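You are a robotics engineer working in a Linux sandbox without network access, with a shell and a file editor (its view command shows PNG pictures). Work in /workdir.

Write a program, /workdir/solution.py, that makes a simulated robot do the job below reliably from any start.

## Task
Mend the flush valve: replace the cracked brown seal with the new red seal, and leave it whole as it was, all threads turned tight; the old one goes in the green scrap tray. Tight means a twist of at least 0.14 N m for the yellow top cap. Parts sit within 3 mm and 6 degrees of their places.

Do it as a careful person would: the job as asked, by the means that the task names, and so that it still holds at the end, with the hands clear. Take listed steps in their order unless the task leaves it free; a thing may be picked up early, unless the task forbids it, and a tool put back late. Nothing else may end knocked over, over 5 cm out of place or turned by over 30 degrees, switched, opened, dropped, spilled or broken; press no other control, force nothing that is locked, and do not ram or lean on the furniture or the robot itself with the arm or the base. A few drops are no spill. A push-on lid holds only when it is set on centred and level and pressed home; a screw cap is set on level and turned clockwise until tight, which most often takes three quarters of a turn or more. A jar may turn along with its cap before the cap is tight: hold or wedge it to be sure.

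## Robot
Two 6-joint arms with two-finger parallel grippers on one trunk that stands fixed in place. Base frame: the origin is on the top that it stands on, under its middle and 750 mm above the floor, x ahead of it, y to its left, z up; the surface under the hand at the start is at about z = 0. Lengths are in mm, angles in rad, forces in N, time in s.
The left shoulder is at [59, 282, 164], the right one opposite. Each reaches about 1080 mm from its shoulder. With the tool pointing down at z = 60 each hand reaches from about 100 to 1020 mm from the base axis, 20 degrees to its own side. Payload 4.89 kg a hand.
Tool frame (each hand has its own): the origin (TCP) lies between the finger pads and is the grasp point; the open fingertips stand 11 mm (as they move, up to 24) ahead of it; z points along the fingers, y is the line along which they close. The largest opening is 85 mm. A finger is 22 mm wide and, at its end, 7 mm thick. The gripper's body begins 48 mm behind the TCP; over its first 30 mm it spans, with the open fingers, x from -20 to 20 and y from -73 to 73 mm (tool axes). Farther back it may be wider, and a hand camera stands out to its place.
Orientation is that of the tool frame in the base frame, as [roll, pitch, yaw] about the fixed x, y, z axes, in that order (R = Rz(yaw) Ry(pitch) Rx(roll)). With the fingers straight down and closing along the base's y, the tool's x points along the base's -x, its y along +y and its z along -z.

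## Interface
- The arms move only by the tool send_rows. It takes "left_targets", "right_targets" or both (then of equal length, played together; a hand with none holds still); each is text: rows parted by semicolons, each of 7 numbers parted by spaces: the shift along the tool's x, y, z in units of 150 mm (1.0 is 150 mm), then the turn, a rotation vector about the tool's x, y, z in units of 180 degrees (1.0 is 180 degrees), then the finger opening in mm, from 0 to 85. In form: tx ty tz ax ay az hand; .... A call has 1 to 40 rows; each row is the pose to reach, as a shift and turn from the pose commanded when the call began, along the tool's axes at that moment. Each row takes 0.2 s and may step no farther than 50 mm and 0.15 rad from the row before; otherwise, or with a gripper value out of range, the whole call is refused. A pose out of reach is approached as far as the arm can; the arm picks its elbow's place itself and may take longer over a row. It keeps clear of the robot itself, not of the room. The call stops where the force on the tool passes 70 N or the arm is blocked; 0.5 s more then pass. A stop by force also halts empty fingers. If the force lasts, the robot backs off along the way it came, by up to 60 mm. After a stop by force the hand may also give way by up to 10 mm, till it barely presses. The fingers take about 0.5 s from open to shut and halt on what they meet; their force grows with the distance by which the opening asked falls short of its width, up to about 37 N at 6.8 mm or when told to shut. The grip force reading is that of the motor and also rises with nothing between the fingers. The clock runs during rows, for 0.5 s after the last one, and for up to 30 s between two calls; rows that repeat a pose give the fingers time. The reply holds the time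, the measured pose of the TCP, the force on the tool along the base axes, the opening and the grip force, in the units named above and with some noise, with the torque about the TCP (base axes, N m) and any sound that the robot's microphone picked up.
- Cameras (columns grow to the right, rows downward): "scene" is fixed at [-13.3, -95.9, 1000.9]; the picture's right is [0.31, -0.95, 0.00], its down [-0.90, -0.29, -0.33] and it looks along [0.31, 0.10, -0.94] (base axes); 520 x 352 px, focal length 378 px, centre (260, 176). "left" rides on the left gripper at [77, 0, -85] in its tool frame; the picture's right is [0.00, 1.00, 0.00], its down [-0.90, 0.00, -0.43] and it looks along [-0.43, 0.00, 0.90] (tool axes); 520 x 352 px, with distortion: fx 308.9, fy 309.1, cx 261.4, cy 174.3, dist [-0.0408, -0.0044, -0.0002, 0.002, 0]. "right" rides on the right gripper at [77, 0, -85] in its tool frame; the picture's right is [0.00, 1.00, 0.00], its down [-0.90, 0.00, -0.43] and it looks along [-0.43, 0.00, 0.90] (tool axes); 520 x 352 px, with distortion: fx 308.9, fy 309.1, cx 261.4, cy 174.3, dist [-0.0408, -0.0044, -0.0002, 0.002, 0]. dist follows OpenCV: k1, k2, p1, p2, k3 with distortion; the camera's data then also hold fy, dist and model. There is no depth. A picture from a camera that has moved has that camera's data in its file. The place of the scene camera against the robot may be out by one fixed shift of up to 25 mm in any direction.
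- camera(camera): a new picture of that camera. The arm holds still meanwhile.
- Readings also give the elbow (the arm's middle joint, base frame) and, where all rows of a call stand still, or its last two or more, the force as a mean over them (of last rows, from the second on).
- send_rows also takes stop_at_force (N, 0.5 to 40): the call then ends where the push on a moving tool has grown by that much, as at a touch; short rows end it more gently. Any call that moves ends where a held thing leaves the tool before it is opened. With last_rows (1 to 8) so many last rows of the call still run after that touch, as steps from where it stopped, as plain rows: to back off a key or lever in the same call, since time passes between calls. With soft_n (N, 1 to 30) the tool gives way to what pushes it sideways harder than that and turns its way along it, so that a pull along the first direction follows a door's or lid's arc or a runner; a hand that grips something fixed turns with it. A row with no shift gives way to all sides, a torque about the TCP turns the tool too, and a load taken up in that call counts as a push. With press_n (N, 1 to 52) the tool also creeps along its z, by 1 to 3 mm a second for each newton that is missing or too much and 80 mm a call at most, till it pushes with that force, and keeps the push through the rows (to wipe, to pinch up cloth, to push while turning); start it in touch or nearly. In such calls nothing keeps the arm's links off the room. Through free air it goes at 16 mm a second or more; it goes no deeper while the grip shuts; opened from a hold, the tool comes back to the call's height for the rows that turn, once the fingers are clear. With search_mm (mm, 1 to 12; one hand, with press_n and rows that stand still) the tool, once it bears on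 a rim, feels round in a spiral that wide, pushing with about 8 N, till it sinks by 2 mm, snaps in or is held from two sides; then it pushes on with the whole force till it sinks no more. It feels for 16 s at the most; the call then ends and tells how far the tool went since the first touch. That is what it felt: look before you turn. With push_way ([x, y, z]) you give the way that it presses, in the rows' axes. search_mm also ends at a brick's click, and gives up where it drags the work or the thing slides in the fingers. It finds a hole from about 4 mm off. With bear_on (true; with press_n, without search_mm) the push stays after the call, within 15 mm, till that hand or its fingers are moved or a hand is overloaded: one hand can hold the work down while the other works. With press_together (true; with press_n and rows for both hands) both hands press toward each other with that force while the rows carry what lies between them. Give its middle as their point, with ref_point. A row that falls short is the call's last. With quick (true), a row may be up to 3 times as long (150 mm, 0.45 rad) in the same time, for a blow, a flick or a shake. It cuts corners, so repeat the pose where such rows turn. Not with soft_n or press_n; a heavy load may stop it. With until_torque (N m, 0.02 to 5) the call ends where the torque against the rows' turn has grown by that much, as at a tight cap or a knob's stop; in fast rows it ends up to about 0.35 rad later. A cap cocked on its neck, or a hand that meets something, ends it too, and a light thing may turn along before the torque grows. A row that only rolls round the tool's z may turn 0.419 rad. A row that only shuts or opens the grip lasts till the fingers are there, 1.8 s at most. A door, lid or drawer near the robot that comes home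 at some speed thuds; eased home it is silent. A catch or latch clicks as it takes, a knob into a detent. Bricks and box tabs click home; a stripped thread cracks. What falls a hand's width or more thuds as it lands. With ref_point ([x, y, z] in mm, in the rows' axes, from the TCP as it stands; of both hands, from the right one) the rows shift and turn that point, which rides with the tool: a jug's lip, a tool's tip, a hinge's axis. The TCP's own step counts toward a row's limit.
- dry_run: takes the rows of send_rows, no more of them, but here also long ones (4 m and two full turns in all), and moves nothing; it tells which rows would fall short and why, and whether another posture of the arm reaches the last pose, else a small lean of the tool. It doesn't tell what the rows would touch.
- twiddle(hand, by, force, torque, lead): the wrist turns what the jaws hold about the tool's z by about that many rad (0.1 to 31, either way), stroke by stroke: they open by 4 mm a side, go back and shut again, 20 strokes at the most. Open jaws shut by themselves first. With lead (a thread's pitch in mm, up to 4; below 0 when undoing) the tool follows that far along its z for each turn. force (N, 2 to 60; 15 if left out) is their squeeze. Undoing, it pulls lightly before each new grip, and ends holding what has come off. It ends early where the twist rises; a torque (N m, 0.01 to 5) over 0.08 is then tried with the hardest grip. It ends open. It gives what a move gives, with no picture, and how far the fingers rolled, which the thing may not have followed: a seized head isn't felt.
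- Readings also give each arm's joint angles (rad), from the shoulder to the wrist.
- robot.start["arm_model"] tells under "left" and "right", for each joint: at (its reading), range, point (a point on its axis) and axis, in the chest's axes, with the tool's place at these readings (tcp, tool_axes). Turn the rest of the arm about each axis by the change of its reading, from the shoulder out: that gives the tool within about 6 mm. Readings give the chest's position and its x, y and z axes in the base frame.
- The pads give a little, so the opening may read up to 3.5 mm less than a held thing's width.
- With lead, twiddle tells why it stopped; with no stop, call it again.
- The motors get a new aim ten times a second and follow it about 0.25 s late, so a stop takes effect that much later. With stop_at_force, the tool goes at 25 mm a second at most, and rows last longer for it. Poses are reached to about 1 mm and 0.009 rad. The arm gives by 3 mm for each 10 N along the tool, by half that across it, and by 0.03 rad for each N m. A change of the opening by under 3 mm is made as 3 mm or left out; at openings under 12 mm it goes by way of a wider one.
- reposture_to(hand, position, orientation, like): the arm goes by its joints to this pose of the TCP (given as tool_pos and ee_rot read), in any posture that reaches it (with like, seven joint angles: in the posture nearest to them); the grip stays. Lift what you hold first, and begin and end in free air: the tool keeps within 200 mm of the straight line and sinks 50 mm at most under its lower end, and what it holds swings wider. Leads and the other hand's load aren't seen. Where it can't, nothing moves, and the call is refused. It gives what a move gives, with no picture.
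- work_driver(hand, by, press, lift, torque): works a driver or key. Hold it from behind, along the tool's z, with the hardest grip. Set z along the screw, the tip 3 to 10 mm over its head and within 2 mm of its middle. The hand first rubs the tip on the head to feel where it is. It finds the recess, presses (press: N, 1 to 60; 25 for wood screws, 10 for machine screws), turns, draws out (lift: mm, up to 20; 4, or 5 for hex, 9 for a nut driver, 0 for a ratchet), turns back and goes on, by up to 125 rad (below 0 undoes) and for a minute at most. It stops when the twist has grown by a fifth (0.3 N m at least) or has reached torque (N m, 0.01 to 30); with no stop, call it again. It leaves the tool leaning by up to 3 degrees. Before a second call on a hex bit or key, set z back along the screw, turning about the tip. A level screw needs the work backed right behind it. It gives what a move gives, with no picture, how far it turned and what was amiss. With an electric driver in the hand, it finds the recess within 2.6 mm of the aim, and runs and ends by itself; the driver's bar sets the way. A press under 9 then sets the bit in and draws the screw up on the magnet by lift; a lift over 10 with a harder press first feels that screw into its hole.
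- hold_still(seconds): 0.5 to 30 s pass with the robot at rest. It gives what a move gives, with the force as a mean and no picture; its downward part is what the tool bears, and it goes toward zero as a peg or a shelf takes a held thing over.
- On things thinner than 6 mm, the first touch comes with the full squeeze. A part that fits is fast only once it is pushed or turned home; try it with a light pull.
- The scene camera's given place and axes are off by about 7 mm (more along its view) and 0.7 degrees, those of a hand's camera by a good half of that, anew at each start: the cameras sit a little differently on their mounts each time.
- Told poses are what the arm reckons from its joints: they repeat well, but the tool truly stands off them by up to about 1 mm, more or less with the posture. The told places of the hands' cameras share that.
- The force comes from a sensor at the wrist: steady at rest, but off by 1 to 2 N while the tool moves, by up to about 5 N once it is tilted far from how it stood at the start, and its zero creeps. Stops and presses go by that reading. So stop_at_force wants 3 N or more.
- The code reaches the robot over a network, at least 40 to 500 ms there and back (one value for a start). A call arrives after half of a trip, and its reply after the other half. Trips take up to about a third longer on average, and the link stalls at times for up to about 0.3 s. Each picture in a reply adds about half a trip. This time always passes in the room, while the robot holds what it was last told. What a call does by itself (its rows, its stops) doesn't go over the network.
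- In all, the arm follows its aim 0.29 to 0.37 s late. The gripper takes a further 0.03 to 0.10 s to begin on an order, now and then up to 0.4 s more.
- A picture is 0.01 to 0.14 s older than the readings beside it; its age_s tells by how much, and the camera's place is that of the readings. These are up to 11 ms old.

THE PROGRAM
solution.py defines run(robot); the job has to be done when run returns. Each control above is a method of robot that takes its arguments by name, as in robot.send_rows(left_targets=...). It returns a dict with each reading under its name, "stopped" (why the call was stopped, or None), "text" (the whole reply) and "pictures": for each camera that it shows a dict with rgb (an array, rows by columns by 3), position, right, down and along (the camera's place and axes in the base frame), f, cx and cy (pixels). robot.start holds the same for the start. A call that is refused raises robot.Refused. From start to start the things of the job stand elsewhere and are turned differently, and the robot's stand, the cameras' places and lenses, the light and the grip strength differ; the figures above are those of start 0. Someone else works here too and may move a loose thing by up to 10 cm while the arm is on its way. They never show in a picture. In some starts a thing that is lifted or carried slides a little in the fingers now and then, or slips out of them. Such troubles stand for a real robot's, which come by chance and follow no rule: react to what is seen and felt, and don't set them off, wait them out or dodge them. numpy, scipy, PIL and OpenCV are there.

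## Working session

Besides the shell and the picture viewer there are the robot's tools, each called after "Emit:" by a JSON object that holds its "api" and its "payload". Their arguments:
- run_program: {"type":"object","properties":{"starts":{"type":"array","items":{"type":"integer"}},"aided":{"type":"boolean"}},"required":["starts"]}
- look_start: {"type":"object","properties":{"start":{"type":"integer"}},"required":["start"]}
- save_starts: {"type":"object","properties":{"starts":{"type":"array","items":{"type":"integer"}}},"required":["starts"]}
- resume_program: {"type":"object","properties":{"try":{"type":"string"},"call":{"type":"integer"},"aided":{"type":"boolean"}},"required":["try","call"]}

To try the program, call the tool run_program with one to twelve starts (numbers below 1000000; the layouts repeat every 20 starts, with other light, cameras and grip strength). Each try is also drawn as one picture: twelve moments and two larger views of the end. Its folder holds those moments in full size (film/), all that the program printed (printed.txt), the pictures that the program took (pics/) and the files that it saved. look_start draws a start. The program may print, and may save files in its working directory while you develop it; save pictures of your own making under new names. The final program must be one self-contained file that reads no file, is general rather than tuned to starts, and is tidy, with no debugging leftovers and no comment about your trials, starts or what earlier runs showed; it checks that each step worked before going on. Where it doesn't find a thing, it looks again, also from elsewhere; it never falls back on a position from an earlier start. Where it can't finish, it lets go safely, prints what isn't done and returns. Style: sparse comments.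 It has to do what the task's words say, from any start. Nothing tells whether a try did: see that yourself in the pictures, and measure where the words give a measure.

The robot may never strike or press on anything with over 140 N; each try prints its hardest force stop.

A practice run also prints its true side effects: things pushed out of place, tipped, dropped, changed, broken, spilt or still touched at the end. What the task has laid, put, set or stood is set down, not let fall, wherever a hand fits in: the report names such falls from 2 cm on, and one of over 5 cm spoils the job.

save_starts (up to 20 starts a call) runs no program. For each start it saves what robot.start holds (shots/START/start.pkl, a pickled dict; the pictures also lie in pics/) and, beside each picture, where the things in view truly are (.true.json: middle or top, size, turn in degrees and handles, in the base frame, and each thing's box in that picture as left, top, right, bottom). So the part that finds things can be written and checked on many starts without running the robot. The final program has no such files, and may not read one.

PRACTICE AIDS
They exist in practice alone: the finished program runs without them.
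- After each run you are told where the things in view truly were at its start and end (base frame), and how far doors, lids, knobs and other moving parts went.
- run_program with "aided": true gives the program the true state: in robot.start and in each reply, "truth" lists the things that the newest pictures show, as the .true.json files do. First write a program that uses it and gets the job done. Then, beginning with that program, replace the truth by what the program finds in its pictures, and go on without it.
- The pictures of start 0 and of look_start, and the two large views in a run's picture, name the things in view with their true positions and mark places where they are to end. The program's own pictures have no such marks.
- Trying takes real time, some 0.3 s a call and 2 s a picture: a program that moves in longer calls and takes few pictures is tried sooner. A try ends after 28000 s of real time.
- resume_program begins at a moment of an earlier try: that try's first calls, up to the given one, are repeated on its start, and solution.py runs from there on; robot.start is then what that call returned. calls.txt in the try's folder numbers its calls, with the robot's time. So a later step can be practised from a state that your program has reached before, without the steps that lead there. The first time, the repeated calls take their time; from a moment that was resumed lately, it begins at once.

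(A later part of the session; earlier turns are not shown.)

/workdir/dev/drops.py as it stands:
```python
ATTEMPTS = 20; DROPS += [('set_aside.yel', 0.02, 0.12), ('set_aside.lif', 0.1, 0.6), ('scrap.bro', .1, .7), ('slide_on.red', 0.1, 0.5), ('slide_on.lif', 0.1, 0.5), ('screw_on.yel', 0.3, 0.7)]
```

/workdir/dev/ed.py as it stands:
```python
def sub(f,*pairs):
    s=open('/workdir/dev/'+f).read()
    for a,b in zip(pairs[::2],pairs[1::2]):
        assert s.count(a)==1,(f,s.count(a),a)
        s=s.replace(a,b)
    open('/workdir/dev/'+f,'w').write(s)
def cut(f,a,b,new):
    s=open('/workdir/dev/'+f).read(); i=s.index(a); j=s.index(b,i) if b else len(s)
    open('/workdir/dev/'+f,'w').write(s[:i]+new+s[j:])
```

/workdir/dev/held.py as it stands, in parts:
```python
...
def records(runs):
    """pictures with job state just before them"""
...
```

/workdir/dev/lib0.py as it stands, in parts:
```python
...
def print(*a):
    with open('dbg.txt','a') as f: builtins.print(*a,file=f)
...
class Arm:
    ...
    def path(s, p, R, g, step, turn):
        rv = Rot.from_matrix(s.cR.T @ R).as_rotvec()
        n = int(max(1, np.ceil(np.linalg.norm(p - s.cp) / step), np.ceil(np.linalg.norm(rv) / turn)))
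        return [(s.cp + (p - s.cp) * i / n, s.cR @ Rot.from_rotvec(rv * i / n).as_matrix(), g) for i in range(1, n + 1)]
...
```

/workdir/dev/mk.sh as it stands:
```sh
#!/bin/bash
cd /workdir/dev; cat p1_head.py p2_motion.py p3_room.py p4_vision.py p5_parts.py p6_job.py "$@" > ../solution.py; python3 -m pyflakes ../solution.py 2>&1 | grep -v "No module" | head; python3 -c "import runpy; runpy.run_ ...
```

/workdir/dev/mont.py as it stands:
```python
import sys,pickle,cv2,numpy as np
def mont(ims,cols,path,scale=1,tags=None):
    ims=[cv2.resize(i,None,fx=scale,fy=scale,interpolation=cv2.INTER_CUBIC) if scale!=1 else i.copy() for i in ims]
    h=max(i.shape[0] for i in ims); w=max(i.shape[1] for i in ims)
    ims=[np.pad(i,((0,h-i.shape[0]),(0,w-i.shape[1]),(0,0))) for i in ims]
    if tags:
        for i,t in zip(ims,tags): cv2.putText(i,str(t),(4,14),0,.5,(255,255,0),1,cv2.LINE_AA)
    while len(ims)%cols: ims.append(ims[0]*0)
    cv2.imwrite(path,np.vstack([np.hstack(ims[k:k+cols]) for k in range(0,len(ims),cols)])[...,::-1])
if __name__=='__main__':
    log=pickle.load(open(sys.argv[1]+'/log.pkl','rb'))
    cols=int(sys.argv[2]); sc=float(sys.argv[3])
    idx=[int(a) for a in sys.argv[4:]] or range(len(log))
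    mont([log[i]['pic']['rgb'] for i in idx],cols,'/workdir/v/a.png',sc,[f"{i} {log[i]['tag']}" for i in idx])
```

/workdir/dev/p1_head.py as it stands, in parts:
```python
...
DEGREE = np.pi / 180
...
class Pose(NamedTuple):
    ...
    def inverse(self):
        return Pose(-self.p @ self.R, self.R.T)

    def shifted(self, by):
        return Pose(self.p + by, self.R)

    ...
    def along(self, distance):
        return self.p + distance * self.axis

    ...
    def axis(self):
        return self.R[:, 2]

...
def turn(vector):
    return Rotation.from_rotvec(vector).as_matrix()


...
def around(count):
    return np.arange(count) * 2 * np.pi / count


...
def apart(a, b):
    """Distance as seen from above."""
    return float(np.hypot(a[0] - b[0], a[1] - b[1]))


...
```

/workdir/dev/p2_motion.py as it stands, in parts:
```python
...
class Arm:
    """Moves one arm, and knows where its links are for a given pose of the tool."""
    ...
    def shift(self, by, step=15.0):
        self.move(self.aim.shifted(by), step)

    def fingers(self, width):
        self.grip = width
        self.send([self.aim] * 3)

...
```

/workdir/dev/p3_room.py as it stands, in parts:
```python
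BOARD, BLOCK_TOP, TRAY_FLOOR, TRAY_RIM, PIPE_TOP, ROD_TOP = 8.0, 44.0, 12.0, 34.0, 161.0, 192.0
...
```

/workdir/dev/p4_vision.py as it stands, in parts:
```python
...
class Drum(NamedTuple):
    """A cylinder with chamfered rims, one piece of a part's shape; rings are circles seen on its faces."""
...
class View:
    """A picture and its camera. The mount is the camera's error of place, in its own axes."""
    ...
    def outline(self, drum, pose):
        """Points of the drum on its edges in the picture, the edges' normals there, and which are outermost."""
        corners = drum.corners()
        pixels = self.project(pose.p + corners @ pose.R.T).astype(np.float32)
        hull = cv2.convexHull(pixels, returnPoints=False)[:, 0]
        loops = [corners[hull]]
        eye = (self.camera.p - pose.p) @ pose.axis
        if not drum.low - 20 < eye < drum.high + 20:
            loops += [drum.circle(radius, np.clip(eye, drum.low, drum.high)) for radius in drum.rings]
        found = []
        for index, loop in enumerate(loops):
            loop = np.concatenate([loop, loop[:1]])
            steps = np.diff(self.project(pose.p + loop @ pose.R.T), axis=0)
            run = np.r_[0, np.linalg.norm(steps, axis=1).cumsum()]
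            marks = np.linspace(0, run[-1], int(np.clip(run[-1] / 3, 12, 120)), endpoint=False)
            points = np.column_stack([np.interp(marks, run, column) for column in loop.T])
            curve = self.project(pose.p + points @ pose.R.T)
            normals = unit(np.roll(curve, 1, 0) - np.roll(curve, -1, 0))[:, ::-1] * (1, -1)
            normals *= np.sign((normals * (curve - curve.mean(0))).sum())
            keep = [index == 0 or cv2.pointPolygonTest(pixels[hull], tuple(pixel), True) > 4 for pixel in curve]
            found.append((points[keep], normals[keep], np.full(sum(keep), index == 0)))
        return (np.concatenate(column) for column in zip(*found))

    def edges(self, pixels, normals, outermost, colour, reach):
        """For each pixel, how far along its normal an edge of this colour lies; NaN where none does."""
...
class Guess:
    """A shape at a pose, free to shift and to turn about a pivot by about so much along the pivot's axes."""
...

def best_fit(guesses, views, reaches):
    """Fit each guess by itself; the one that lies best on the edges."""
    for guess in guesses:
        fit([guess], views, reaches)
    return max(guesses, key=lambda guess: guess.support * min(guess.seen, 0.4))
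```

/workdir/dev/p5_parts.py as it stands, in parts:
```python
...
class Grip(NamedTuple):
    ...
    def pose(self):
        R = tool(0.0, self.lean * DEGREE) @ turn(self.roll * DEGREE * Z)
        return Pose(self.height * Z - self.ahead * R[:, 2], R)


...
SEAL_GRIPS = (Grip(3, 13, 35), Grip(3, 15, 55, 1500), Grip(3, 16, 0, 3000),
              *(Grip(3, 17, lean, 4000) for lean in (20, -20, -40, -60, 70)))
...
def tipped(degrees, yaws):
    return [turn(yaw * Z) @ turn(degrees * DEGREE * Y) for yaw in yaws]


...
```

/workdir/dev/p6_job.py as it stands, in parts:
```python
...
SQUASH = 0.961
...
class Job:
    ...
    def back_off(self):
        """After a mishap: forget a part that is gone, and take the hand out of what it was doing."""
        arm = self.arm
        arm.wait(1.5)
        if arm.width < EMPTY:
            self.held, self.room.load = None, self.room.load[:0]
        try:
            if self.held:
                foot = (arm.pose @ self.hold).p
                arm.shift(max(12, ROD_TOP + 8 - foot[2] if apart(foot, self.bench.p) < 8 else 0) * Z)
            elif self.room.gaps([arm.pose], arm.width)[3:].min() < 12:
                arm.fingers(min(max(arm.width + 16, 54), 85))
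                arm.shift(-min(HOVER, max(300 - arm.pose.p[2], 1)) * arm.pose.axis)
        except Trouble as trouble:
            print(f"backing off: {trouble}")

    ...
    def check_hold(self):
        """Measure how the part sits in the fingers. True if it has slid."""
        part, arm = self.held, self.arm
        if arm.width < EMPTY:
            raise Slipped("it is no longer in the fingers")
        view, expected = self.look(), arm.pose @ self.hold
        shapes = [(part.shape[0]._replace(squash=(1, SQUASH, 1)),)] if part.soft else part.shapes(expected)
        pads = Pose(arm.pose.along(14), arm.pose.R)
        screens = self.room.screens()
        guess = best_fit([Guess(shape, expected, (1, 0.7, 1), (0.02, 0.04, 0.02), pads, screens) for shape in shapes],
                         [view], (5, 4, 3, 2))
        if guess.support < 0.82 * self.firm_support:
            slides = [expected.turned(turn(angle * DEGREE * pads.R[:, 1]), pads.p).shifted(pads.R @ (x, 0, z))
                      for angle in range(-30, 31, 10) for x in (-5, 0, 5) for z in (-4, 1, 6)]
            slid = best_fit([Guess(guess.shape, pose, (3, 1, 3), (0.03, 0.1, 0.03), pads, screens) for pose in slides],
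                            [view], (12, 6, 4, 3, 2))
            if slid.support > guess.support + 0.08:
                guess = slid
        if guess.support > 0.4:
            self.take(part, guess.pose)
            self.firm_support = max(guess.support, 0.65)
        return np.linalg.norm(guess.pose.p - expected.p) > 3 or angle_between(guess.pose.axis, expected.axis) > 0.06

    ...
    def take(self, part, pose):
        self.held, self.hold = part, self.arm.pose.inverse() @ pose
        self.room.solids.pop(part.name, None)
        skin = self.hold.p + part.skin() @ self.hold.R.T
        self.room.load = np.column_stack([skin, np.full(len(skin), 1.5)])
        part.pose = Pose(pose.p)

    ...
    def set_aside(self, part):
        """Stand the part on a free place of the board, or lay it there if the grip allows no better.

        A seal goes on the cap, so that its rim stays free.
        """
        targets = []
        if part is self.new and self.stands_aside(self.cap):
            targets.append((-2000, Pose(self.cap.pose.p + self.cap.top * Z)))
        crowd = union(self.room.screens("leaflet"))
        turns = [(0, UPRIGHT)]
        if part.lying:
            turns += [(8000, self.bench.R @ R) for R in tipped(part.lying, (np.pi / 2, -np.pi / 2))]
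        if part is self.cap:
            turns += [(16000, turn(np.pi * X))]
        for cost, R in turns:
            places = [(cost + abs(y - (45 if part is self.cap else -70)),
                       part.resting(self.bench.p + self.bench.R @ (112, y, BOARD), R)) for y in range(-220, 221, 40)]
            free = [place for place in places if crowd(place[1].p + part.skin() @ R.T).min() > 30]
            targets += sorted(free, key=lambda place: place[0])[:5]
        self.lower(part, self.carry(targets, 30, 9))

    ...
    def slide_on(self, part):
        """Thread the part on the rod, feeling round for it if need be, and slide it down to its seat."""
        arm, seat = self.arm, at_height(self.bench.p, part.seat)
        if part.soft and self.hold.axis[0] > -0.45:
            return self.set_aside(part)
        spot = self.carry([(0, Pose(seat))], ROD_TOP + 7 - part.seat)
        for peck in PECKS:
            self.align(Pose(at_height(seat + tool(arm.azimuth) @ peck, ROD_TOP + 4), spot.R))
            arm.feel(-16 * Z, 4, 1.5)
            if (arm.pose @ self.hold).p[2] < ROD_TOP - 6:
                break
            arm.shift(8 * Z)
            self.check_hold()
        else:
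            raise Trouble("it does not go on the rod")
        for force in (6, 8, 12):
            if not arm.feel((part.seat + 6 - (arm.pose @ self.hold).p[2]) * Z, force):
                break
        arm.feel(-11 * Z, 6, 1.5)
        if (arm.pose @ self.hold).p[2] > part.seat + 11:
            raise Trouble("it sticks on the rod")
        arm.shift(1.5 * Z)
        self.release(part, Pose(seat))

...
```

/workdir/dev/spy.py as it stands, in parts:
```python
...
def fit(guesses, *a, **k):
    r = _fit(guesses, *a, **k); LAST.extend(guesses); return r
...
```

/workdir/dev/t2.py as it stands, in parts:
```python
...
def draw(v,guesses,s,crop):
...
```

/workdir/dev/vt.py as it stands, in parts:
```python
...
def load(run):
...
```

```bash
cd /workdir/dev; cat > t5.py <<'E'
from t2 import *
ims=[];tags=[]
sh=(Drum('red',28,0,6,.3,(6.25,27.8),(1,SQUASH,1)),)
for run,idx in (('018_start37',(123,125,128,132)),('018_start35',(123,125,128,135))):
    for d in records([run]):
        if d['i'] in idx:
            h=d['hand']; v=View(d['pic'],d['mount'],fingers(h,d['w'])); c=np.array(d['truth']['new red seal']['centre'])
            P=h@SEAL_GRIPS[0].pose().inverse(); pads=Pose(h.along(14),h.R)
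            print(run,d['i'],'true in hand',(c-h.p)@h.R,d['truth']['new red seal']['tilt'],'w',d['w'],'mount',d['mount'])
            g=Guess(sh,P,(1,.7,1),(.02,.04,.02),pads); fit([g],[v],(5,4,3,2))
            g2=Guess(sh,P.shifted(c-P.along(3)),(3,1,3),(.03,.1,.03),pads); fit([g2],[v],(5,4,3,2))
            print('   ',g.support,(g.pose.along(3)-c)@h.R,g2.support,(g2.pose.along(3)-c)@h.R,g2.pose.tilt/DEGREE)
            ims.append(draw(v,[g],2,220)); tags.append(f"{run[-2:]} {d['i']} {g.support:.2f}")
mont(ims,4,'/workdir/v/a.png',1,tags)
E
python3 t5.py
```

```text
018_start37 123 true in hand [-2.29 -0.14 11.19] 4 w 51.4 mount [ 1.38  0.12 -0.73 -0.01  0.    0.  ]
    0.2797619047661919 [1.18 1.31 1.73] 0.9041916167670407 [-2.03 -0.41  1.67] 4.526132363967928
018_start37 125 true in hand [-1.97  0.14 11.59] 5 w 51.4 mount [ 1.38  0.12 -0.73 -0.01  0.    0.  ]
    0.25581395349269875 [ 1.07 -0.4   1.15] 0.7337278106524632 [-1.65 -0.53  0.48] 4.721571672709225
018_start37 128 true in hand [-1.72  0.37 11.52] 24 w 51.4 mount [ 1.38  0.12 -0.73 -0.01  0.    0.  ]
    0.2261904761950822 [1.23 0.25 1.09] 0.554216867472565 [-1.3   0.33  0.91] 25.556816160332932
018_start37 132 true in hand [-2.34 -0.12 11.31] 26 w 51.4 mount [ 1.38  0.12 -0.73 -0.01  0.    0.  ]
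    0.24705882353384082 [1.4  0.2  1.55] 0.5696969696995776 [-1.09  0.84  1.73] 27.33413830569796
018_start35 123 true in hand [ 0.66 -0.51 12.52] 2 w 52.1 mount [-0.72 -2.09 -4.28  0.    0.    0.  ]
    0.7823529411777509 [-1.36  0.78  0.16] 0.776470588236609 [-1.43  0.82  0.25] 2.026890654378441
018_start35 125 true in hand [ 1.13 -0.48 12.9 ] 2 w 52.1 mount [-0.72 -2.09 -4.28  0.    0.    0.  ]
    0.6352941176492042 [-1.43  0.5  -0.12] 0.6213017751501698 [-1.06  0.57 -0.55] 2.008834827351143
018_start35 128 true in hand [ 2.23 -0.16 11.55] 25 w 52.1 mount [-0.72 -2.09 -4.28  0.    0.    0.  ]
    0.6094674556236127 [-2.37  0.25  1.78] 0.5976331360970555 [-2.11  0.36  1.45] 25.942784613434622
018_start35 135 true in hand [ 1.56 -0.86 11.71] 0 w 52.1 mount [-0.72 -2.09 -4.28  0.    0.    0.  ]
    0.9112426035508211 [-1.59  0.69  0.72] 0.9171597633140997 [-1.51  0.7   0.62] 0.18182899416346576
```

View /workdir/v/a.png

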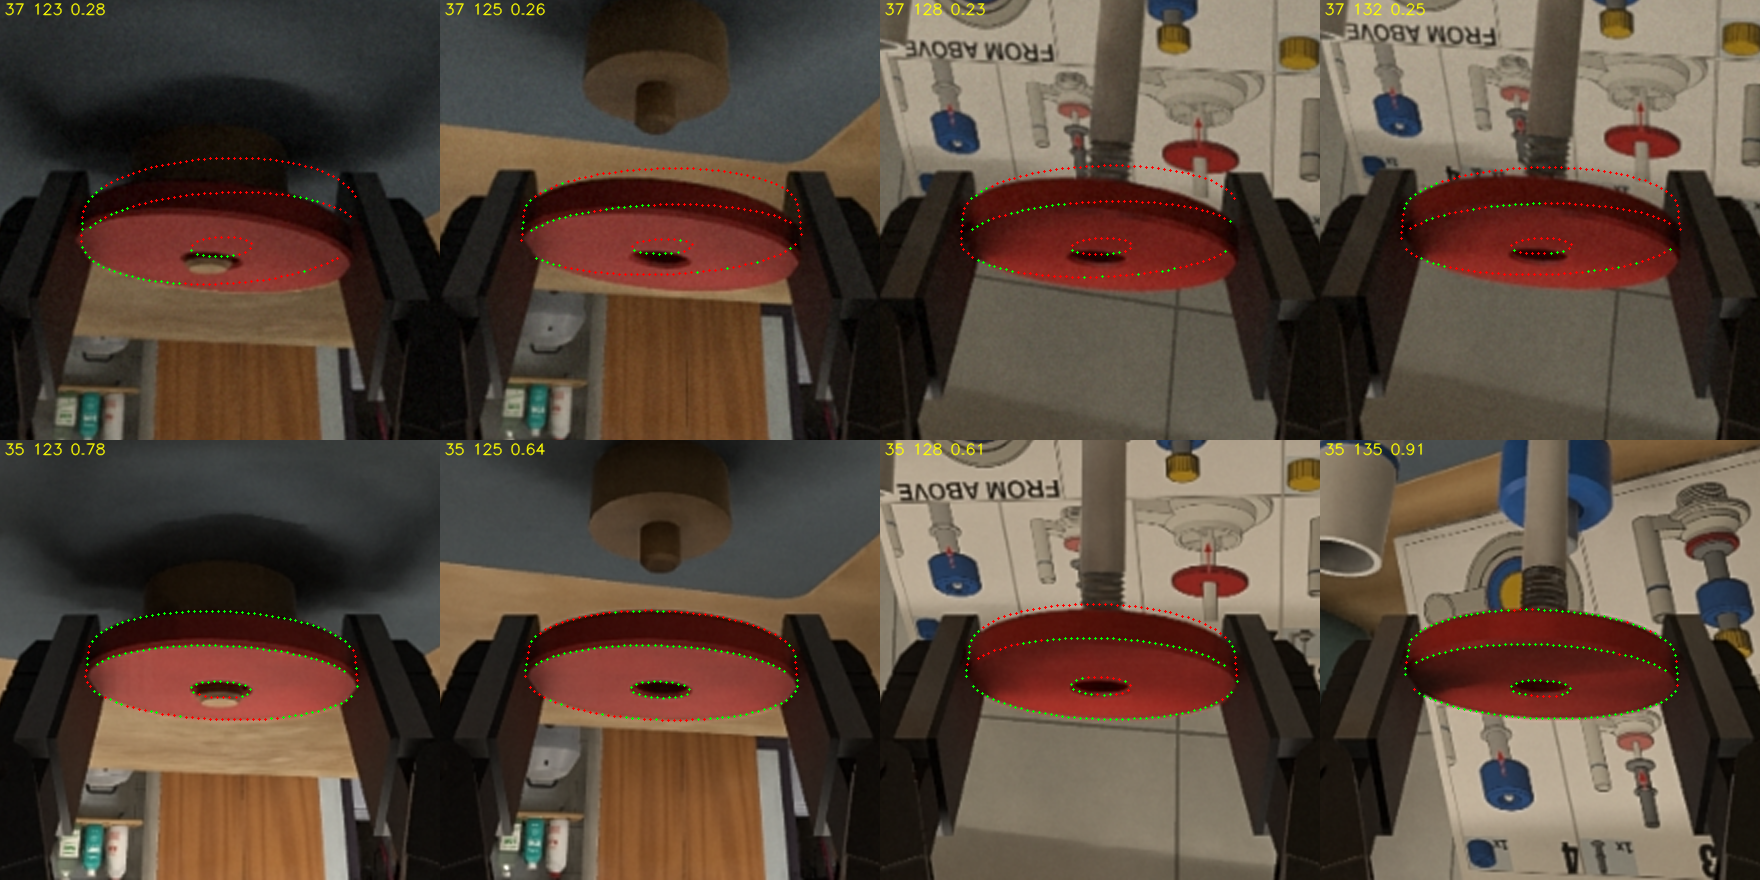

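```bash
cd /workdir/dev; python3 - <<'E'
import pickle,numpy as np
log=pickle.load(open('../runs/018_start39/log.pkl','rb'))
for i in range(122,160):
    l=log[i]; r=l['rep']
    if l['call'] in('dry_run',): continue
    t={t['name']:t for t in r.get('truth',[])}.get('new red seal') if l['call']=='camera' else None
    print(i,l['call'],l['tag'][-22:],l.get('kw',{}).get('stop_at_force',''),r.get('left_tool_pos'),r.get('left_contact_force'),r.get('left_ft_torque'),r.get('left_width'),(r.get('stopped') or '')[:40],(t['centre'],t['tilt']) if t else '', np.round(r.get('left_ee_rot',0),2))
E
```

```text
122 send_rows pick.red  [130.4, -144.1, 36.0] [0.4, 0.6, 1.5] [-0.02, -0.01, 0.0] 51.5   [3.14 0.61 0.26]
123 camera pick.red/check_hold  None None None None  ([125.0, -145.0, 25.0], 2) 0
124 send_rows pick.red  [130.4, -144.0, 65.5] [0.2, 0.9, 0.5] [-0.08, 0.0, 0.01] 51.5   [3.14 0.61 0.26]
125 camera pick.red/check_hold  None None None None  ([125.0, -146.0, 55.0], 2) 0
127 send_rows slide_on.red/carry  [154.2, 50.9, 212.1] [0.5, 0.4, -0.5] [-0.05, 0.09, -0.08] 51.5   [-3.11  0.6   1.32]
128 camera carry/check_hold  None None None None  ([153.0, 49.0, 203.0], 3) 0
129 send_rows slide_on.red  [155.0, 47.8, 208.9] [0.6, 0.5, 0.2] [-0.02, 0.11, -0.08] 51.5   [-3.12  0.55  1.33]
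130 send_rows slide_on.red 4 [154.9, 47.8, 192.6] [0.7, 0.7, -0.1] [-0.05, 0.11, -0.07] 51.5   [-3.12  0.55  1.33]
131 send_rows slide_on.red 6 [155.5, 47.1, 95.4] [0.6, 0.6, 0.9] [-0.02, 0.11, -0.07] 51.5 stopped in row 27 (left hand): the force  [-3.12  0.55  1.32]
132 send_rows slide_on.red 8 [155.6, 47.0, 95.4] [1.1, 1.8, 1.3] [-0.12, 0.14, -0.09] 51.5 stopped in row 3 (left hand): the force   [-3.12  0.56  1.32]
133 send_rows slide_on.red 12 [155.8, 47.0, 95.4] [0.7, 1.4, 1.4] [-0.08, 0.1, -0.08] 51.5 stopped in row 3 (left hand): the force   [-3.12  0.56  1.32]
134 send_rows slide_on.red 6 [155.9, 47.0, 95.3] [1.1, 1.5, 0.6] [-0.11, 0.17, -0.11] 51.5 stopped in row 3 (left hand): the force   [-3.12  0.56  1.32]
135 hold_still back_off  [155.9, 46.9, 95.4] [1.0, 1.4, 0.4] [-0.11, 0.15, -0.09] 51.5   [-3.12  0.56  1.32]
136 send_rows back_off  [155.6, 47.6, 211.3] [0.7, 1.0, -0.7] [-0.12, 0.14, -0.11] 51.5   [-3.12  0.55  1.32]
138 send_rows set_aside.red/carry  [266.6, 108.7, 71.8] [1.0, 0.8, 0.1] [-0.04, 0.15, -0.1] 51.5   [-3.12  0.55  1.32]
139 camera carry/check_hold  None None None None  ([266.0, 108.0, 63.0], 0) 0
140 send_rows et_aside.red/lower.red  [267.5, 108.0, 71.7] [0.2, 0.1, 0.0] [0.02, 0.06, -0.06] 51.5   [-3.13  0.55  1.33]
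141 send_rows et_aside.red/lower.red 6 [267.0, 107.9, 51.9] [0.8, 0.5, 0.3] [-0.01, 0.12, -0.08] 51.5   [-3.13  0.55  1.33]
142 send_rows et_aside.red/lower.red 4 [267.1, 107.9, 41.8] [1.0, 0.6, 0.7] [-0.03, 0.15, -0.1] 51.5 stopped in row 9 (left hand): the force   [-3.12  0.55  1.33]
143 send_rows et_aside.red/lower.red  [267.1, 107.9, 43.5] [0.6, 0.7, -0.3] [-0.07, 0.11, -0.07] 51.5   [-3.13  0.55  1.33]
144 send_rows et_aside.red/lower.red  [267.1, 107.9, 43.4] [0.8, 0.6, -0.2] [-0.06, 0.14, -0.08] 69.5   [-3.13  0.55  1.33]
145 send_rows et_aside.red/lower.red  [273.6, 130.8, 81.4] [0.6, 0.3, 0.2] [0.01, 0.1, -0.1] 69.5   [-3.13  0.55  1.33]
147 send_rows locate.red  [267.2, 107.0, 162.5] [0.2, -0.1, 0.1] [0.01, 0.04, -0.02] 69.5   [3.14 0.   1.57]
148 camera locate.red  None None None None  ([267.0, 107.0, 33.0], 0) 0
150 send_rows pick.red  [275.2, 138.4, 79.6] [1.1, 0.7, 0.6] [0.0, 0.15, -0.12] 74.5   [3.14 0.61 1.31]
151 camera pick.red  None None None None  ([267.0, 107.0, 33.0], 0) 0
152 send_rows pick.red 8 [268.3, 113.6, 43.2] [0.7, 0.9, 0.1] [-0.07, 0.12, -0.09] 74.5   [3.14 0.61 1.31]
153 send_rows pick.red  [268.4, 113.7, 43.2] [1.1, 0.4, 0.4] [0.0, 0.16, -0.13] 51.5   [3.14 0.61 1.31]
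154 camera pick.red/check_hold  None None None None  ([267.0, 107.0, 33.0], 1) 0
155 send_rows pick.red  [268.1, 113.7, 73.0] [0.6, 1.6, -0.8] [-0.19, 0.1, -0.08] 51.5   [3.14 0.61 1.31]
156 camera pick.red/check_hold  None None None None  ([266.0, 107.0, 63.0], 1) 0
158 send_rows slide_on.red/carry  [157.9, 53.5, 211.8] [0.6, 0.3, -0.4] [-0.01, 0.12, -0.08] 51.5   [3.12 0.62 1.04]
159 camera carry/check_hold  None None None None  ([154.0, 47.0, 201.0], 0) 0
```

```bash
cd /workdir/dev; cat > t6.py <<'E'
import sys
from t2 import *
from multiprocessing import Pool
class FR:
    load=np.zeros((0,4)); solids={}
    def screens(s,*a): return ()
def one(run):
    out=[]; J=Job(None); J.room=FR(); J.arm=Arm.__new__(Arm); lastpick=None; n=0
    for d in records([run]):
        if 'check_hold' not in d['tag']: continue
        h=d['hand']; 
        for part,nm in ((J.new,'new red seal'),(J.old,'cracked brown seal')):
            t=d['truth'].get(nm)
            if t and np.linalg.norm(np.array(t['centre'])-h.p)<25 and 46<d['w']<58: break
        else: J.held=None; continue
        J.arm.pose=h; J.arm.width=d['w']
        if d['tag'].startswith('pick') and (J.held is not part or d['i']-lastpick>3):
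            lean=(np.pi-h.tilt)/DEGREE; g=min(SEAL_GRIPS,key=lambda g:abs(g.lean-lean)); J.take(part,h@g.pose().inverse()); J.firm_support=.6; n=0
        if J.held is not part: continue
        lastpick=d['i']; n+=1
        if n>6: continue
        J.look=lambda: View(d['pic'],d['mount'],fingers(h,d['w']))
        slid=J.check_hold(); P=h@J.hold; e=(P.along(3)-t['centre'])@h.R
        out.append((run,d['i'],part.name[:3],slid,e,P.tilt/DEGREE,t['tilt'],J.firm_support,np.degrees(np.arctan2(J.hold.axis[0],-J.hold.axis[2]))))
    return out
runs=sorted(os.path.basename(p) for p in glob.glob('/workdir/runs/01[5678]_*') if os.path.exists(p+'/log.pkl'))
with Pool(8) as p: R=sum(p.map(one,runs),[])
for nm in ('red','bro'):
    E=np.array([r[4] for r in R if r[2]==nm]); print(nm,len(E),'median',np.median(E,0),'p90 abs',np.percentile(abs(E),90,0),'max',abs(E).max(0))
for r in R:
    if np.linalg.norm(r[4])>3.5 or r[3]: print(*r[:5],*np.round(r[5:],2))
E
nproc; python3 t6.py | cut -c1-150 | head -30; sed -i 's/if not drum.low - 20 < eye < drum.high + 20:/if not drum.low - 3 < eye < drum.high + 3:/' p4_vision.py; echo; python3 t6.py | cut -c1-150 | head -30
```

```text
2
red 73 median [-0.99  0.09  0.34] p90 abs [4.82 0.78 4.12] max [9.21 1.24 8.04]
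bro 50 median [-0.47  0.1   0.12] p90 abs [1.45 0.7  1.11] max [1.92 1.05 1.91]
015_start43 146 red True [-1.17  0.09  1.03] 4.15 4.0 0.93 -27.58
015_start43 172 red True [-0.03 -0.06 -0.29] 3.94 4.0 0.86 -33.86
015_start56 202 red True [-1.12  0.14  1.61] 4.01 4.0 0.94 -29.06
016_start50 142 red True [-0.96  0.24  1.38] 3.54 4.0 0.86 -35.36
016_start50 168 red True [-1.18  0.85  0.69] 4.83 5.0 0.93 -35.56
016_start50 194 red True [-0.8  -0.12  0.49] 2.52 3.0 0.81 -31.46
017_start64 272 bro True [-1.07 -0.11 -0.44] 27.32 152.0 0.68 -32.87
017_start64 297 red True [-1.14  0.22  0.82] 4.5 4.0 0.92 -34.9
017_start64 299 red True [-5.27  0.56  6.19] 25.46 5.0 0.86 -60.26
017_start64 323 red True [ 0.19 -0.04  0.04] 4.57 4.0 0.83 -34.75
018_start35 125 red True [-8.04  1.24  8.04] 25.22 2.0 0.73 -60.33
018_start35 128 red True [-2.99  0.08  1.85] 24.91 25.0 0.67 -35.11
018_start37 123 red True [-7.35 -0.78  4.52] 6.54 4.0 0.91 -39.4
018_start37 125 red False [-7.99 -1.14  4.58] 6.49 5.0 0.87 -39.27
018_start37 128 red False [-8.58 -0.36  5.53] 20.08 24.0 0.65 -39.23
018_start37 132 red False [-8.13 -0.13  6.08] 21.88 26.0 0.65 -39.1
018_start37 136 red False [-9.21 -0.17  6.23] 22.32 27.0 0.65 -39.1
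018_start37 140 red False [-9.13  0.33  6.44] 22.0 26.0 0.65 -38.97

red 73 median [-0.98  0.11  0.33] p90 abs [1.68 0.72 1.19] max [2.46 1.08 2.52]
bro 50 median [-0.47  0.1   0.12] p90 abs [1.45 0.7  1.11] max [1.92 1.05 1.91]
015_start43 146 red True [-1.17  0.09  1.03] 4.15 4.0 0.93 -27.58
015_start43 172 red True [-0.03 -0.06 -0.29] 3.94 4.0 0.86 -33.86
015_start56 202 red True [-1.12  0.14  1.61] 4.01 4.0 0.94 -29.06
016_start50 142 red True [-0.96  0.24  1.38] 3.54 4.0 0.86 -35.36
016_start50 168 red True [-1.18  0.85  0.69] 4.83 5.0 0.93 -35.56
016_start50 194 red True [-0.8  -0.12  0.49] 2.52 3.0 0.81 -31.46
017_start64 272 bro True [-1.07 -0.11 -0.44] 27.32 152.0 0.68 -32.87
017_start64 297 red True [-1.14  0.22  0.82] 4.5 4.0 0.92 -34.9
017_start64 323 red True [ 0.19 -0.04  0.04] 4.57 4.0 0.83 -34.75
018_start37 123 red True [-1.88 -0.41  1.49] 4.52 4.0 0.9 -34.87
```

```bash
cd /workdir/dev; python3 - <<'E'
from ed import *
sub('p4_vision.py',
'''def best_fit(guesses, views, reaches):
    """Fit each guess by itself; the one that lies best on the edges."""
    for guess in guesses:
        fit([guess], views, reaches)
    return max(guesses, key=lambda guess: guess.support * min(guess.seen, 0.4))''',
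'''def best_fit(guesses, views, reaches, doubt=lambda pose: 0.0):
    """Fit each guess by itself; the one that lies best on the edges, less the doubt about its pose."""
    for guess in guesses:
        fit([guess], views, reaches)
    return max(guesses, key=lambda guess: guess.support * min(guess.seen / 0.4, 1) - doubt(guess.pose))''')
sub('p6_job.py',
'''                            [view], (12, 6, 4, 3, 2))
            if slid''','''                            [view], (12, 6, 4, 3, 2),
                            lambda pose: 0.01 * np.linalg.norm((pose @ expected.inverse() @ pads).p - pads.p))
            if slid''',
'part.seat + 11:','part.seat + 16:',
'''        if part is self.cap:
            turns += [(16000, turn(np.pi * X))]
''','''        if part is self.cap:
            turns += [(16000, turn(np.pi * X))]
        if part.soft:
            turns += [(8000, R) for R in tipped(30, around(4))]
''',
'''                arm.shift(max(12, ROD_TOP + 8 - foot[2] if apart(foot, self.bench.p) < 8 else 0) * Z)
''','''                clear = ROD_TOP + 12 if apart(foot, self.bench.p) < 20 else 60
                arm.shift(max(clear - foot[2], 0) * Z)
''')
E
python3 t6.py | cut -c1-150 | head -3; ./mk.sh spy.py
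```

```text
red 73 median [-0.98  0.11  0.33] p90 abs [1.68 0.72 1.19] max [2.46 1.08 2.52]
bro 50 median [-0.52  0.1   0.17] p90 abs [1.5  0.7  1.11] max [1.92 1.05 1.91]
015_start43 146 red True [-1.17  0.09  1.03] 4.15 4.0 0.93 -27.58
```

```bash
cd /workdir/dev; echo "ATTEMPTS = 14; DROPS += [('set_aside.yel', 0.02, 0.1), ('slide_on.red', 0.02, 0.25), ('slide_on.lif', 0.02, 0.25), ('screw_on.yel', 0.02, 0.25)]" > drops.py; ./mk.sh spy.py drops.py
```

```text
(no output)
```

Emit:
{"api": "run_program", "payload": {"starts": [57,81,96,82,87,59], "aided": true}}

```text
start 57: the program ran to its end; ended at 410 s after 168 calls; force stops 5, the hardest at 74 N; side effects: valve body was pushed out of place; valve lift is still touched; valve float is still touched; picture: runs/019_start57/film.png
truly, at the start (base frame, mm): new red seal middle [225.0, -145.0, 25.0], turned -90.0 degrees; grey lift tube middle [255.0, 45.0, 128.0], turned -90.0 degrees; blue float middle [255.0, 45.0, 141.0], turned -90.0 degrees; yellow top cap middle [255.0, 45.0, 190.0], turned -90.0 degrees; cracked brown seal middle [255.0, 45.0, 75.0], turned -90.0 degrees; valve scrap top [240.0, 210.0, 12.0], turned -90.0 degrees; flush valve leaflet middle [565.0, -24.0, 133.0], turned -86.0 degrees; pale blue wash basin middle [530.0, -537.0, 50.0], turned -90.0 degrees; small orange t-shirt middle [529.0, -546.0, 36.0], its own corners (two of the hem, then the upper outer ends) [[615.0, -532.0, 6.0], [537.0, -550.0, 5.0], [481.0, -447.0, 5.0], [586.0, -620.0, 5.0]], the middle of its top edge [439.0, -518.0, 6.0], 21% lying open; green scrap tray middle [240.0, 210.0, 21.0], turned -90.0 degrees; flush valve body middle [255.0, 26.0, 103.0], turned -90.0 degrees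; valve repair board middle [285.0, 35.0, 31.0], turned -90.0 degrees
truly, at the end (base frame, mm): new red seal middle [226.0, -145.0, 25.0], turned -90.0 degrees; grey lift tube middle [369.0, -13.0, 122.0], turned 165.0 degrees; blue float middle [370.0, -13.0, 135.0], turned 165.0 degrees; yellow top cap middle [366.0, 107.0, 19.0], turned -173.0 degrees; cracked brown seal middle [370.0, -10.0, 69.0], turned 130.0 degrees; flush valve body middle [358.0, 4.0, 98.0], turned 128.0 degrees; valve repair board middle [285.0, 35.0, 31.0], turned -90.0 degrees; flush valve leaflet middle [565.0, -24.0, 133.0], turned -86.0 degrees; small orange t-shirt middle [529.0, -546.0, 36.0], its own corners (two of the hem, then the upper outer ends) [[615.0, -532.0, 6.0], [537.0, -550.0, 5.0], [481.0, -447.0, 5.0], [586.0, -620.0, 5.0]], the middle of its top edge [439.0, -518.0, 6.0], 21% lying open; pale blue wash basin middle [530.0, -537.0, 50.0], turned -90.0 degrees
yellow cap: the part slipped out of the fingers
lift tube: it is no longer in the fingers
lift tube: the part slipped out of the fingers
lift tube: the arm was stopped on its way
lift tube: the arm was stopped on its way
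lift tube: the arm was stopped on its way
lift tube: the arm was stopped on its way

start 81: the program ran to its end; ended at 840 s after 431 calls; force stops 0; side effects: none; picture: runs/019_start81/film.png
truly, at the start (base frame, mm): new red seal middle [175.0, -145.0, 25.0], turned -90.0 degrees; grey lift tube middle [205.0, 45.0, 128.0], turned -90.0 degrees; blue float middle [205.0, 45.0, 141.0], turned -90.0 degrees; yellow top cap middle [205.0, 45.0, 190.0], turned -90.0 degrees; cracked brown seal middle [205.0, 45.0, 75.0], turned -90.0 degrees; valve scrap top [190.0, 210.0, 12.0], turned -90.0 degrees; flush valve leaflet middle [499.0, 87.0, 133.0], turned -91.0 degrees; pale blue wash basin middle [480.0, -537.0, 50.0], turned -90.0 degrees; small orange t-shirt middle [479.0, -546.0, 36.0], its own corners (two of the hem, then the upper outer ends) [[565.0, -532.0, 6.0], [487.0, -550.0, 5.0], [431.0, -447.0, 5.0], [536.0, -620.0, 5.0]], the middle of its top edge [389.0, -518.0, 6.0], 21% lying open; green scrap tray middle [190.0, 210.0, 21.0], turned -90.0 degrees
truly, at the end (base frame, mm): new red seal middle [204.0, 45.0, 75.0], turned -47.0 degrees; grey lift tube middle [205.0, 44.0, 128.0], turned -119.0 degrees; blue float middle [205.0, 45.0, 141.0], turned -119.0 degrees; yellow top cap middle [205.0, 45.0, 190.0], turned -10.0 degrees; cracked brown seal middle [188.0, 208.0, 15.0], turned -15.0 degrees; valve scrap top [190.0, 210.0, 12.0], turned -90.0 degrees; small orange t-shirt middle [479.0, -546.0, 36.0], its own corners (two of the hem, then the upper outer ends) [[565.0, -532.0, 6.0], [487.0, -550.0, 5.0], [431.0, -447.0, 5.0], [536.0, -620.0, 5.0]], the middle of its top edge [389.0, -518.0, 6.0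], 21% lying open; pale blue wash basin middle [480.0, -537.0, 50.0], turned -90.0 degrees; green scrap tray middle [190.0, 210.0, 21.0], turned -90.0 degrees; flush valve leaflet middle [499.0, 87.0, 133.0], turned -91.0 degrees; clothes peg middle [232.0, -778.0, 110.0], turned -89.0 degrees
truly, parts that move: clothes peg jaw turns from 0 (shut) to 18 (open) degrees: -0 at the start, -0 to -0 on the way, -0 at the end; clothes peg jaw turns from 0 (shut) to 18 (open) degrees: -0 at the start, -0 to -0 on the way, -0 at the end
yellow cap: the part slipped out of the fingers
red seal: the part slipped out of the fingers
red seal: it does not go on the rod
lift tube: the part slipped out of the fingers
yellow cap: the part slipped out of the fingers
The valve has its new seal and is tight; the old seal is in the scrap tray.

start 96: the program ran to its end; ended at 767 s after 337 calls; force stops 0; side effects: none; picture: runs/019_start96/film.png
truly, at the start (base frame, mm): new red seal middle [125.0, -145.0, 25.0], turned -90.0 degrees; blue float middle [155.0, 45.0, 141.0], turned -90.0 degrees; yellow top cap middle [155.0, 45.0, 190.0], turned -90.0 degrees; cracked brown seal middle [155.0, 45.0, 75.0], turned -90.0 degrees; valve scrap top [140.0, 210.0, 12.0], turned -90.0 degrees; flush valve leaflet middle [467.0, -24.0, 133.0], turned -95.0 degrees; pale blue wash basin middle [430.0, -537.0, 50.0], turned -90.0 degrees; small orange t-shirt middle [429.0, -546.0, 36.0], its own corners (two of the hem, then the upper outer ends) [[515.0, -532.0, 6.0], [437.0, -550.0, 5.0], [381.0, -447.0, 5.0], [486.0, -620.0, 5.0]], the middle of its top edge [339.0, -518.0, 6.0], 21% lying open; flush valve body middle [155.0, 26.0, 103.0], turned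 -90.0 degrees
truly, at the end (base frame, mm): new red seal middle [155.0, 45.0, 75.0], turned -41.0 degrees; grey lift tube middle [155.0, 46.0, 128.0], turned -120.0 degrees; blue float middle [154.0, 45.0, 141.0], turned -120.0 degrees; yellow top cap middle [155.0, 45.0, 190.0], turned -142.0 degrees; cracked brown seal middle [142.0, 209.0, 15.0], turned -120.0 degrees; valve scrap top [140.0, 210.0, 12.0], turned -90.0 degrees; small orange t-shirt middle [429.0, -546.0, 36.0], its own corners (two of the hem, then the upper outer ends) [[515.0, -532.0, 6.0], [437.0, -550.0, 5.0], [381.0, -447.0, 5.0], [486.0, -620.0, 5.0]], the middle of its top edge [339.0, -518.0, 6.0], 21% lying open; pale blue wash basin middle [430.0, -537.0, 50.0], turned -90.0 degrees; green scrap tray middle [140.0, 210.0, 21.0], turned -90.0 degrees; flush valve leaflet middle [467.0, -24.0, 133.0], turned -95.0 degrees
yellow cap: the part slipped out of the fingers
red seal: there is no clear way for the arm
red seal: the part slipped out of the fingers
lift tube: the part slipped out of the fingers
yellow cap: the part slipped out of the fingers
The valve has its new seal and is tight; the old seal is in the scrap tray.

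start 82: the program ran to its end; ended at 776 s after 309 calls; force stops 1, the hardest at 70 N; side effects: none; picture: runs/019_start82/film.png
truly, at the start (base frame, mm): new red seal middle [225.0, 5.0, 25.0], turned -90.0 degrees; grey lift tube middle [255.0, 195.0, 128.0], turned -90.0 degrees; blue float middle [255.0, 195.0, 141.0], turned -90.0 degrees; yellow top cap middle [255.0, 195.0, 190.0], turned -90.0 degrees; cracked brown seal middle [255.0, 195.0, 75.0], turned -90.0 degrees; valve scrap top [240.0, 360.0, 12.0], turned -90.0 degrees; small orange t-shirt middle [529.0, -396.0, 36.0], its own corners (two of the hem, then the upper outer ends) [[615.0, -382.0, 6.0], [537.0, -400.0, 5.0], [481.0, -297.0, 5.0], [586.0, -470.0, 5.0]], the middle of its top edge [439.0, -368.0, 6.0], 21% lying open; pale blue wash basin middle [530.0, -387.0, 50.0], turned -90.0 degrees; green scrap tray middle [240.0, 360.0, 21.0], turned -90.0 degrees; flush valve body middle [255.0, 176.0, 103.0], turned -90.0 degrees; clothes peg middle [282.0, -628.0, 110.0], turned -89.0 degrees
truly, at the end (base frame, mm): new red seal middle [255.0, 194.0, 75.0], turned 178.0 degrees; grey lift tube middle [255.0, 194.0, 128.0], turned -73.0 degrees; blue float middle [256.0, 193.0, 141.0], turned -74.0 degrees; yellow top cap middle [256.0, 195.0, 190.0], turned -22.0 degrees; cracked brown seal middle [237.0, 359.0, 15.0], turned -91.0 degrees; valve scrap top [240.0, 360.0, 12.0], turned -90.0 degrees; green scrap tray middle [240.0, 360.0, 21.0], turned -90.0 degrees; clothes peg middle [282.0, -628.0, 110.0], turned -89.0 degrees; clothes peg jaw middle [271.0, -628.0, 110.0], turned to -0.0 degrees (shut 0.0, open 18.0); clothes peg middle [243.0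, -629.0, 110.0], turned -91.0 degrees; clothes peg jaw middle [233.0, -630.0, 110.0], turned to -0.0 degrees (shut 0.0, open 18.0); small orange t-shirt middle [529.0, -396.0, 36.0], its own corners (two of the hem, then the upper outer ends) [[615.0, -382.0, 6.0], [537.0, -400.0, 5.0], [481.0, -297.0, 5.0], [586.0, -470.0, 5.0]], the middle of its top edge [439.0, -368.0, 6.0], 21% lying open; pale blue wash basin middle [530.0, -387.0, 50.0], turned -90.0 degrees; clothes peg middle [199.0, -629.0, 110.0], turned -92.0 degrees; clothes peg jaw middle [188.0, -629.0, 110.0], turned to -0.0 degrees (shut 0.0, open 18.0); flush valve body middle [255.0, 176.0, 103.0], turned -90.0 degrees
truly, parts that move: clothes peg jaw turns from 0 (shut) to 18 (open) degrees: -0 at the start, -0 to -0 on the way, -0 at the end; clothes peg jaw turns from 0 (shut) to 18 (open) degrees: -0 at the start, -0 to -0 on the way, -0 at the end; clothes peg jaw turns from 0 (shut) to 18 (open) degrees: -0 at the start, -0 to -0 on the way, -0 at the end; clothes peg jaw turns from 0 (shut) to 18 (open) degrees: -0 at the start, -0 to -0 on the way, -0 at the end; clothes peg jaw turns from 0 (shut) to 18 (open) degrees: -0 at the start, -0 to -0 on the way, -0 at the end; clothes peg jaw turns from 0 (shut) to 18 (open) degrees: -0 at the start, -0 to -0 on the way, -0 at the end
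yellow cap: the part slipped out of the fingers
red seal: the part slipped out of the fingers
lift tube: the part slipped out of the fingers
yellow cap: the part slipped out of the fingers
The valve has its new seal and is tight; the old seal is in the scrap tray.

start 87: the program ran to its end; ended at 817 s after 314 calls; force stops 0; side effects: none; picture: runs/019_start87/film.png
truly, at the start (base frame, mm): new red seal middle [275.0, -95.0, 25.0], turned -90.0 degrees; grey lift tube middle [305.0, 95.0, 128.0], turned -90.0 degrees; blue float middle [305.0, 95.0, 141.0], turned -90.0 degrees; yellow top cap middle [305.0, 95.0, 190.0], turned -90.0 degrees; cracked brown seal middle [305.0, 95.0, 75.0], turned -90.0 degrees; valve scrap top [290.0, 260.0, 12.0], turned -90.0 degrees; flush valve body middle [305.0, 76.0, 103.0], turned -90.0 degrees; flush valve leaflet middle [603.0, 52.0, 133.0], turned -86.0 degrees; valve repair board middle [335.0, 85.0, 31.0], turned -90.0 degrees; green scrap tray middle [290.0, 260.0, 21.0], turned -90.0 degrees
truly, at the end (base frame, mm): new red seal middle [305.0, 95.0, 75.0], turned -89.0 degrees; grey lift tube middle [306.0, 95.0, 128.0], turned -48.0 degrees; blue float middle [305.0, 94.0, 141.0], turned -48.0 degrees; yellow top cap middle [306.0, 95.0, 190.0], turned 26.0 degrees; cracked brown seal middle [289.0, 260.0, 15.0], turned -168.0 degrees; valve scrap top [288.0, 260.0, 12.0], turned -89.0 degrees; green scrap tray middle [288.0, 260.0, 21.0], turned -89.0 degrees; small orange t-shirt middle [579.0, -496.0, 36.0], its own corners (two of the hem, then the upper outer ends) [[665.0, -482.0, 6.0], [587.0, -500.0, 5.0], [531.0, -397.0, 5.0], [636.0, -570.0, 5.0]], the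 middle of its top edge [489.0, -468.0, 6.0], 21% lying open; pale blue wash basin middle [580.0, -487.0, 50.0], turned -90.0 degrees; flush valve body middle [306.0, 76.0, 103.0], turned -89.0 degrees; valve repair board middle [335.0, 86.0, 31.0], turned -89.0 degrees; clothes peg middle [344.0, -817.0, 110.0], turned -98.0 degrees
yellow cap: the part slipped out of the fingers
red seal: the part slipped out of the fingers
lift tube: the part slipped out of the fingers
yellow cap: the part slipped out of the fingers
The valve has its new seal and is tight; the old seal is in the scrap tray.

start 59: the program ran to its end; ended at 792 s after 315 calls; force stops 0; side effects: none; picture: runs/019_start59/film.png
truly, at the start (base frame, mm): new red seal middle [125.0, -145.0, 25.0], turned -90.0 degrees; grey lift tube middle [155.0, 45.0, 128.0], turned -90.0 degrees; blue float middle [155.0, 45.0, 141.0], turned -90.0 degrees; yellow top cap middle [155.0, 45.0, 190.0], turned -90.0 degrees; cracked brown seal middle [155.0, 45.0, 75.0], turned -90.0 degrees; valve scrap top [140.0, 210.0, 12.0], turned -90.0 degrees; flush valve leaflet middle [431.0, -14.0, 133.0], turned -89.0 degrees; pale blue wash basin middle [430.0, -537.0, 50.0], turned -90.0 degrees; small orange t-shirt middle [429.0, -546.0, 36.0], its own corners (two of the hem, then the upper outer ends) [[515.0, -532.0, 6.0], [437.0, -550.0, 5.0], [381.0, -447.0, 5.0], [486.0, -620.0, 5.0]], the middle of its top edge [339.0, -518.0, 6.0], 21% lying open
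truly, at the end (base frame, mm): new red seal middle [152.0, 45.0, 75.0], turned 16.0 degrees; grey lift tube middle [152.0, 45.0, 128.0], turned -75.0 degrees; blue float middle [152.0, 45.0, 141.0], turned -75.0 degrees; yellow top cap middle [153.0, 45.0, 190.0], turned 58.0 degrees; cracked brown seal middle [138.0, 208.0, 15.0], turned -16.0 degrees; valve scrap top [140.0, 210.0, 12.0], turned -90.0 degrees; small orange t-shirt middle [429.0, -546.0, 36.0], its own corners (two of the hem, then the upper outer ends) [[515.0, -532.0, 6.0], [437.0, -550.0, 5.0], [381.0, -447.0, 5.0], [486.0, -620.0, 5.0]], the middle of its top edge [339.0, -518.0, 6.0], 21% lying open; pale blue wash basin middle [430.0, -537.0, 50.0], turned -90.0 degrees; green scrap tray middle [140.0, 210.0, 21.0], turned -90.0 degrees; flush valve leaflet middle [431.0, -14.0, 133.0], turned -89.0 degrees
yellow cap: the part slipped out of the fingers
red seal: the part slipped out of the fingers
lift tube: the part slipped out of the fingers
yellow cap: the part slipped out of the fingers
The valve has its new seal and is tight; the old seal is in the scrap tray.
```

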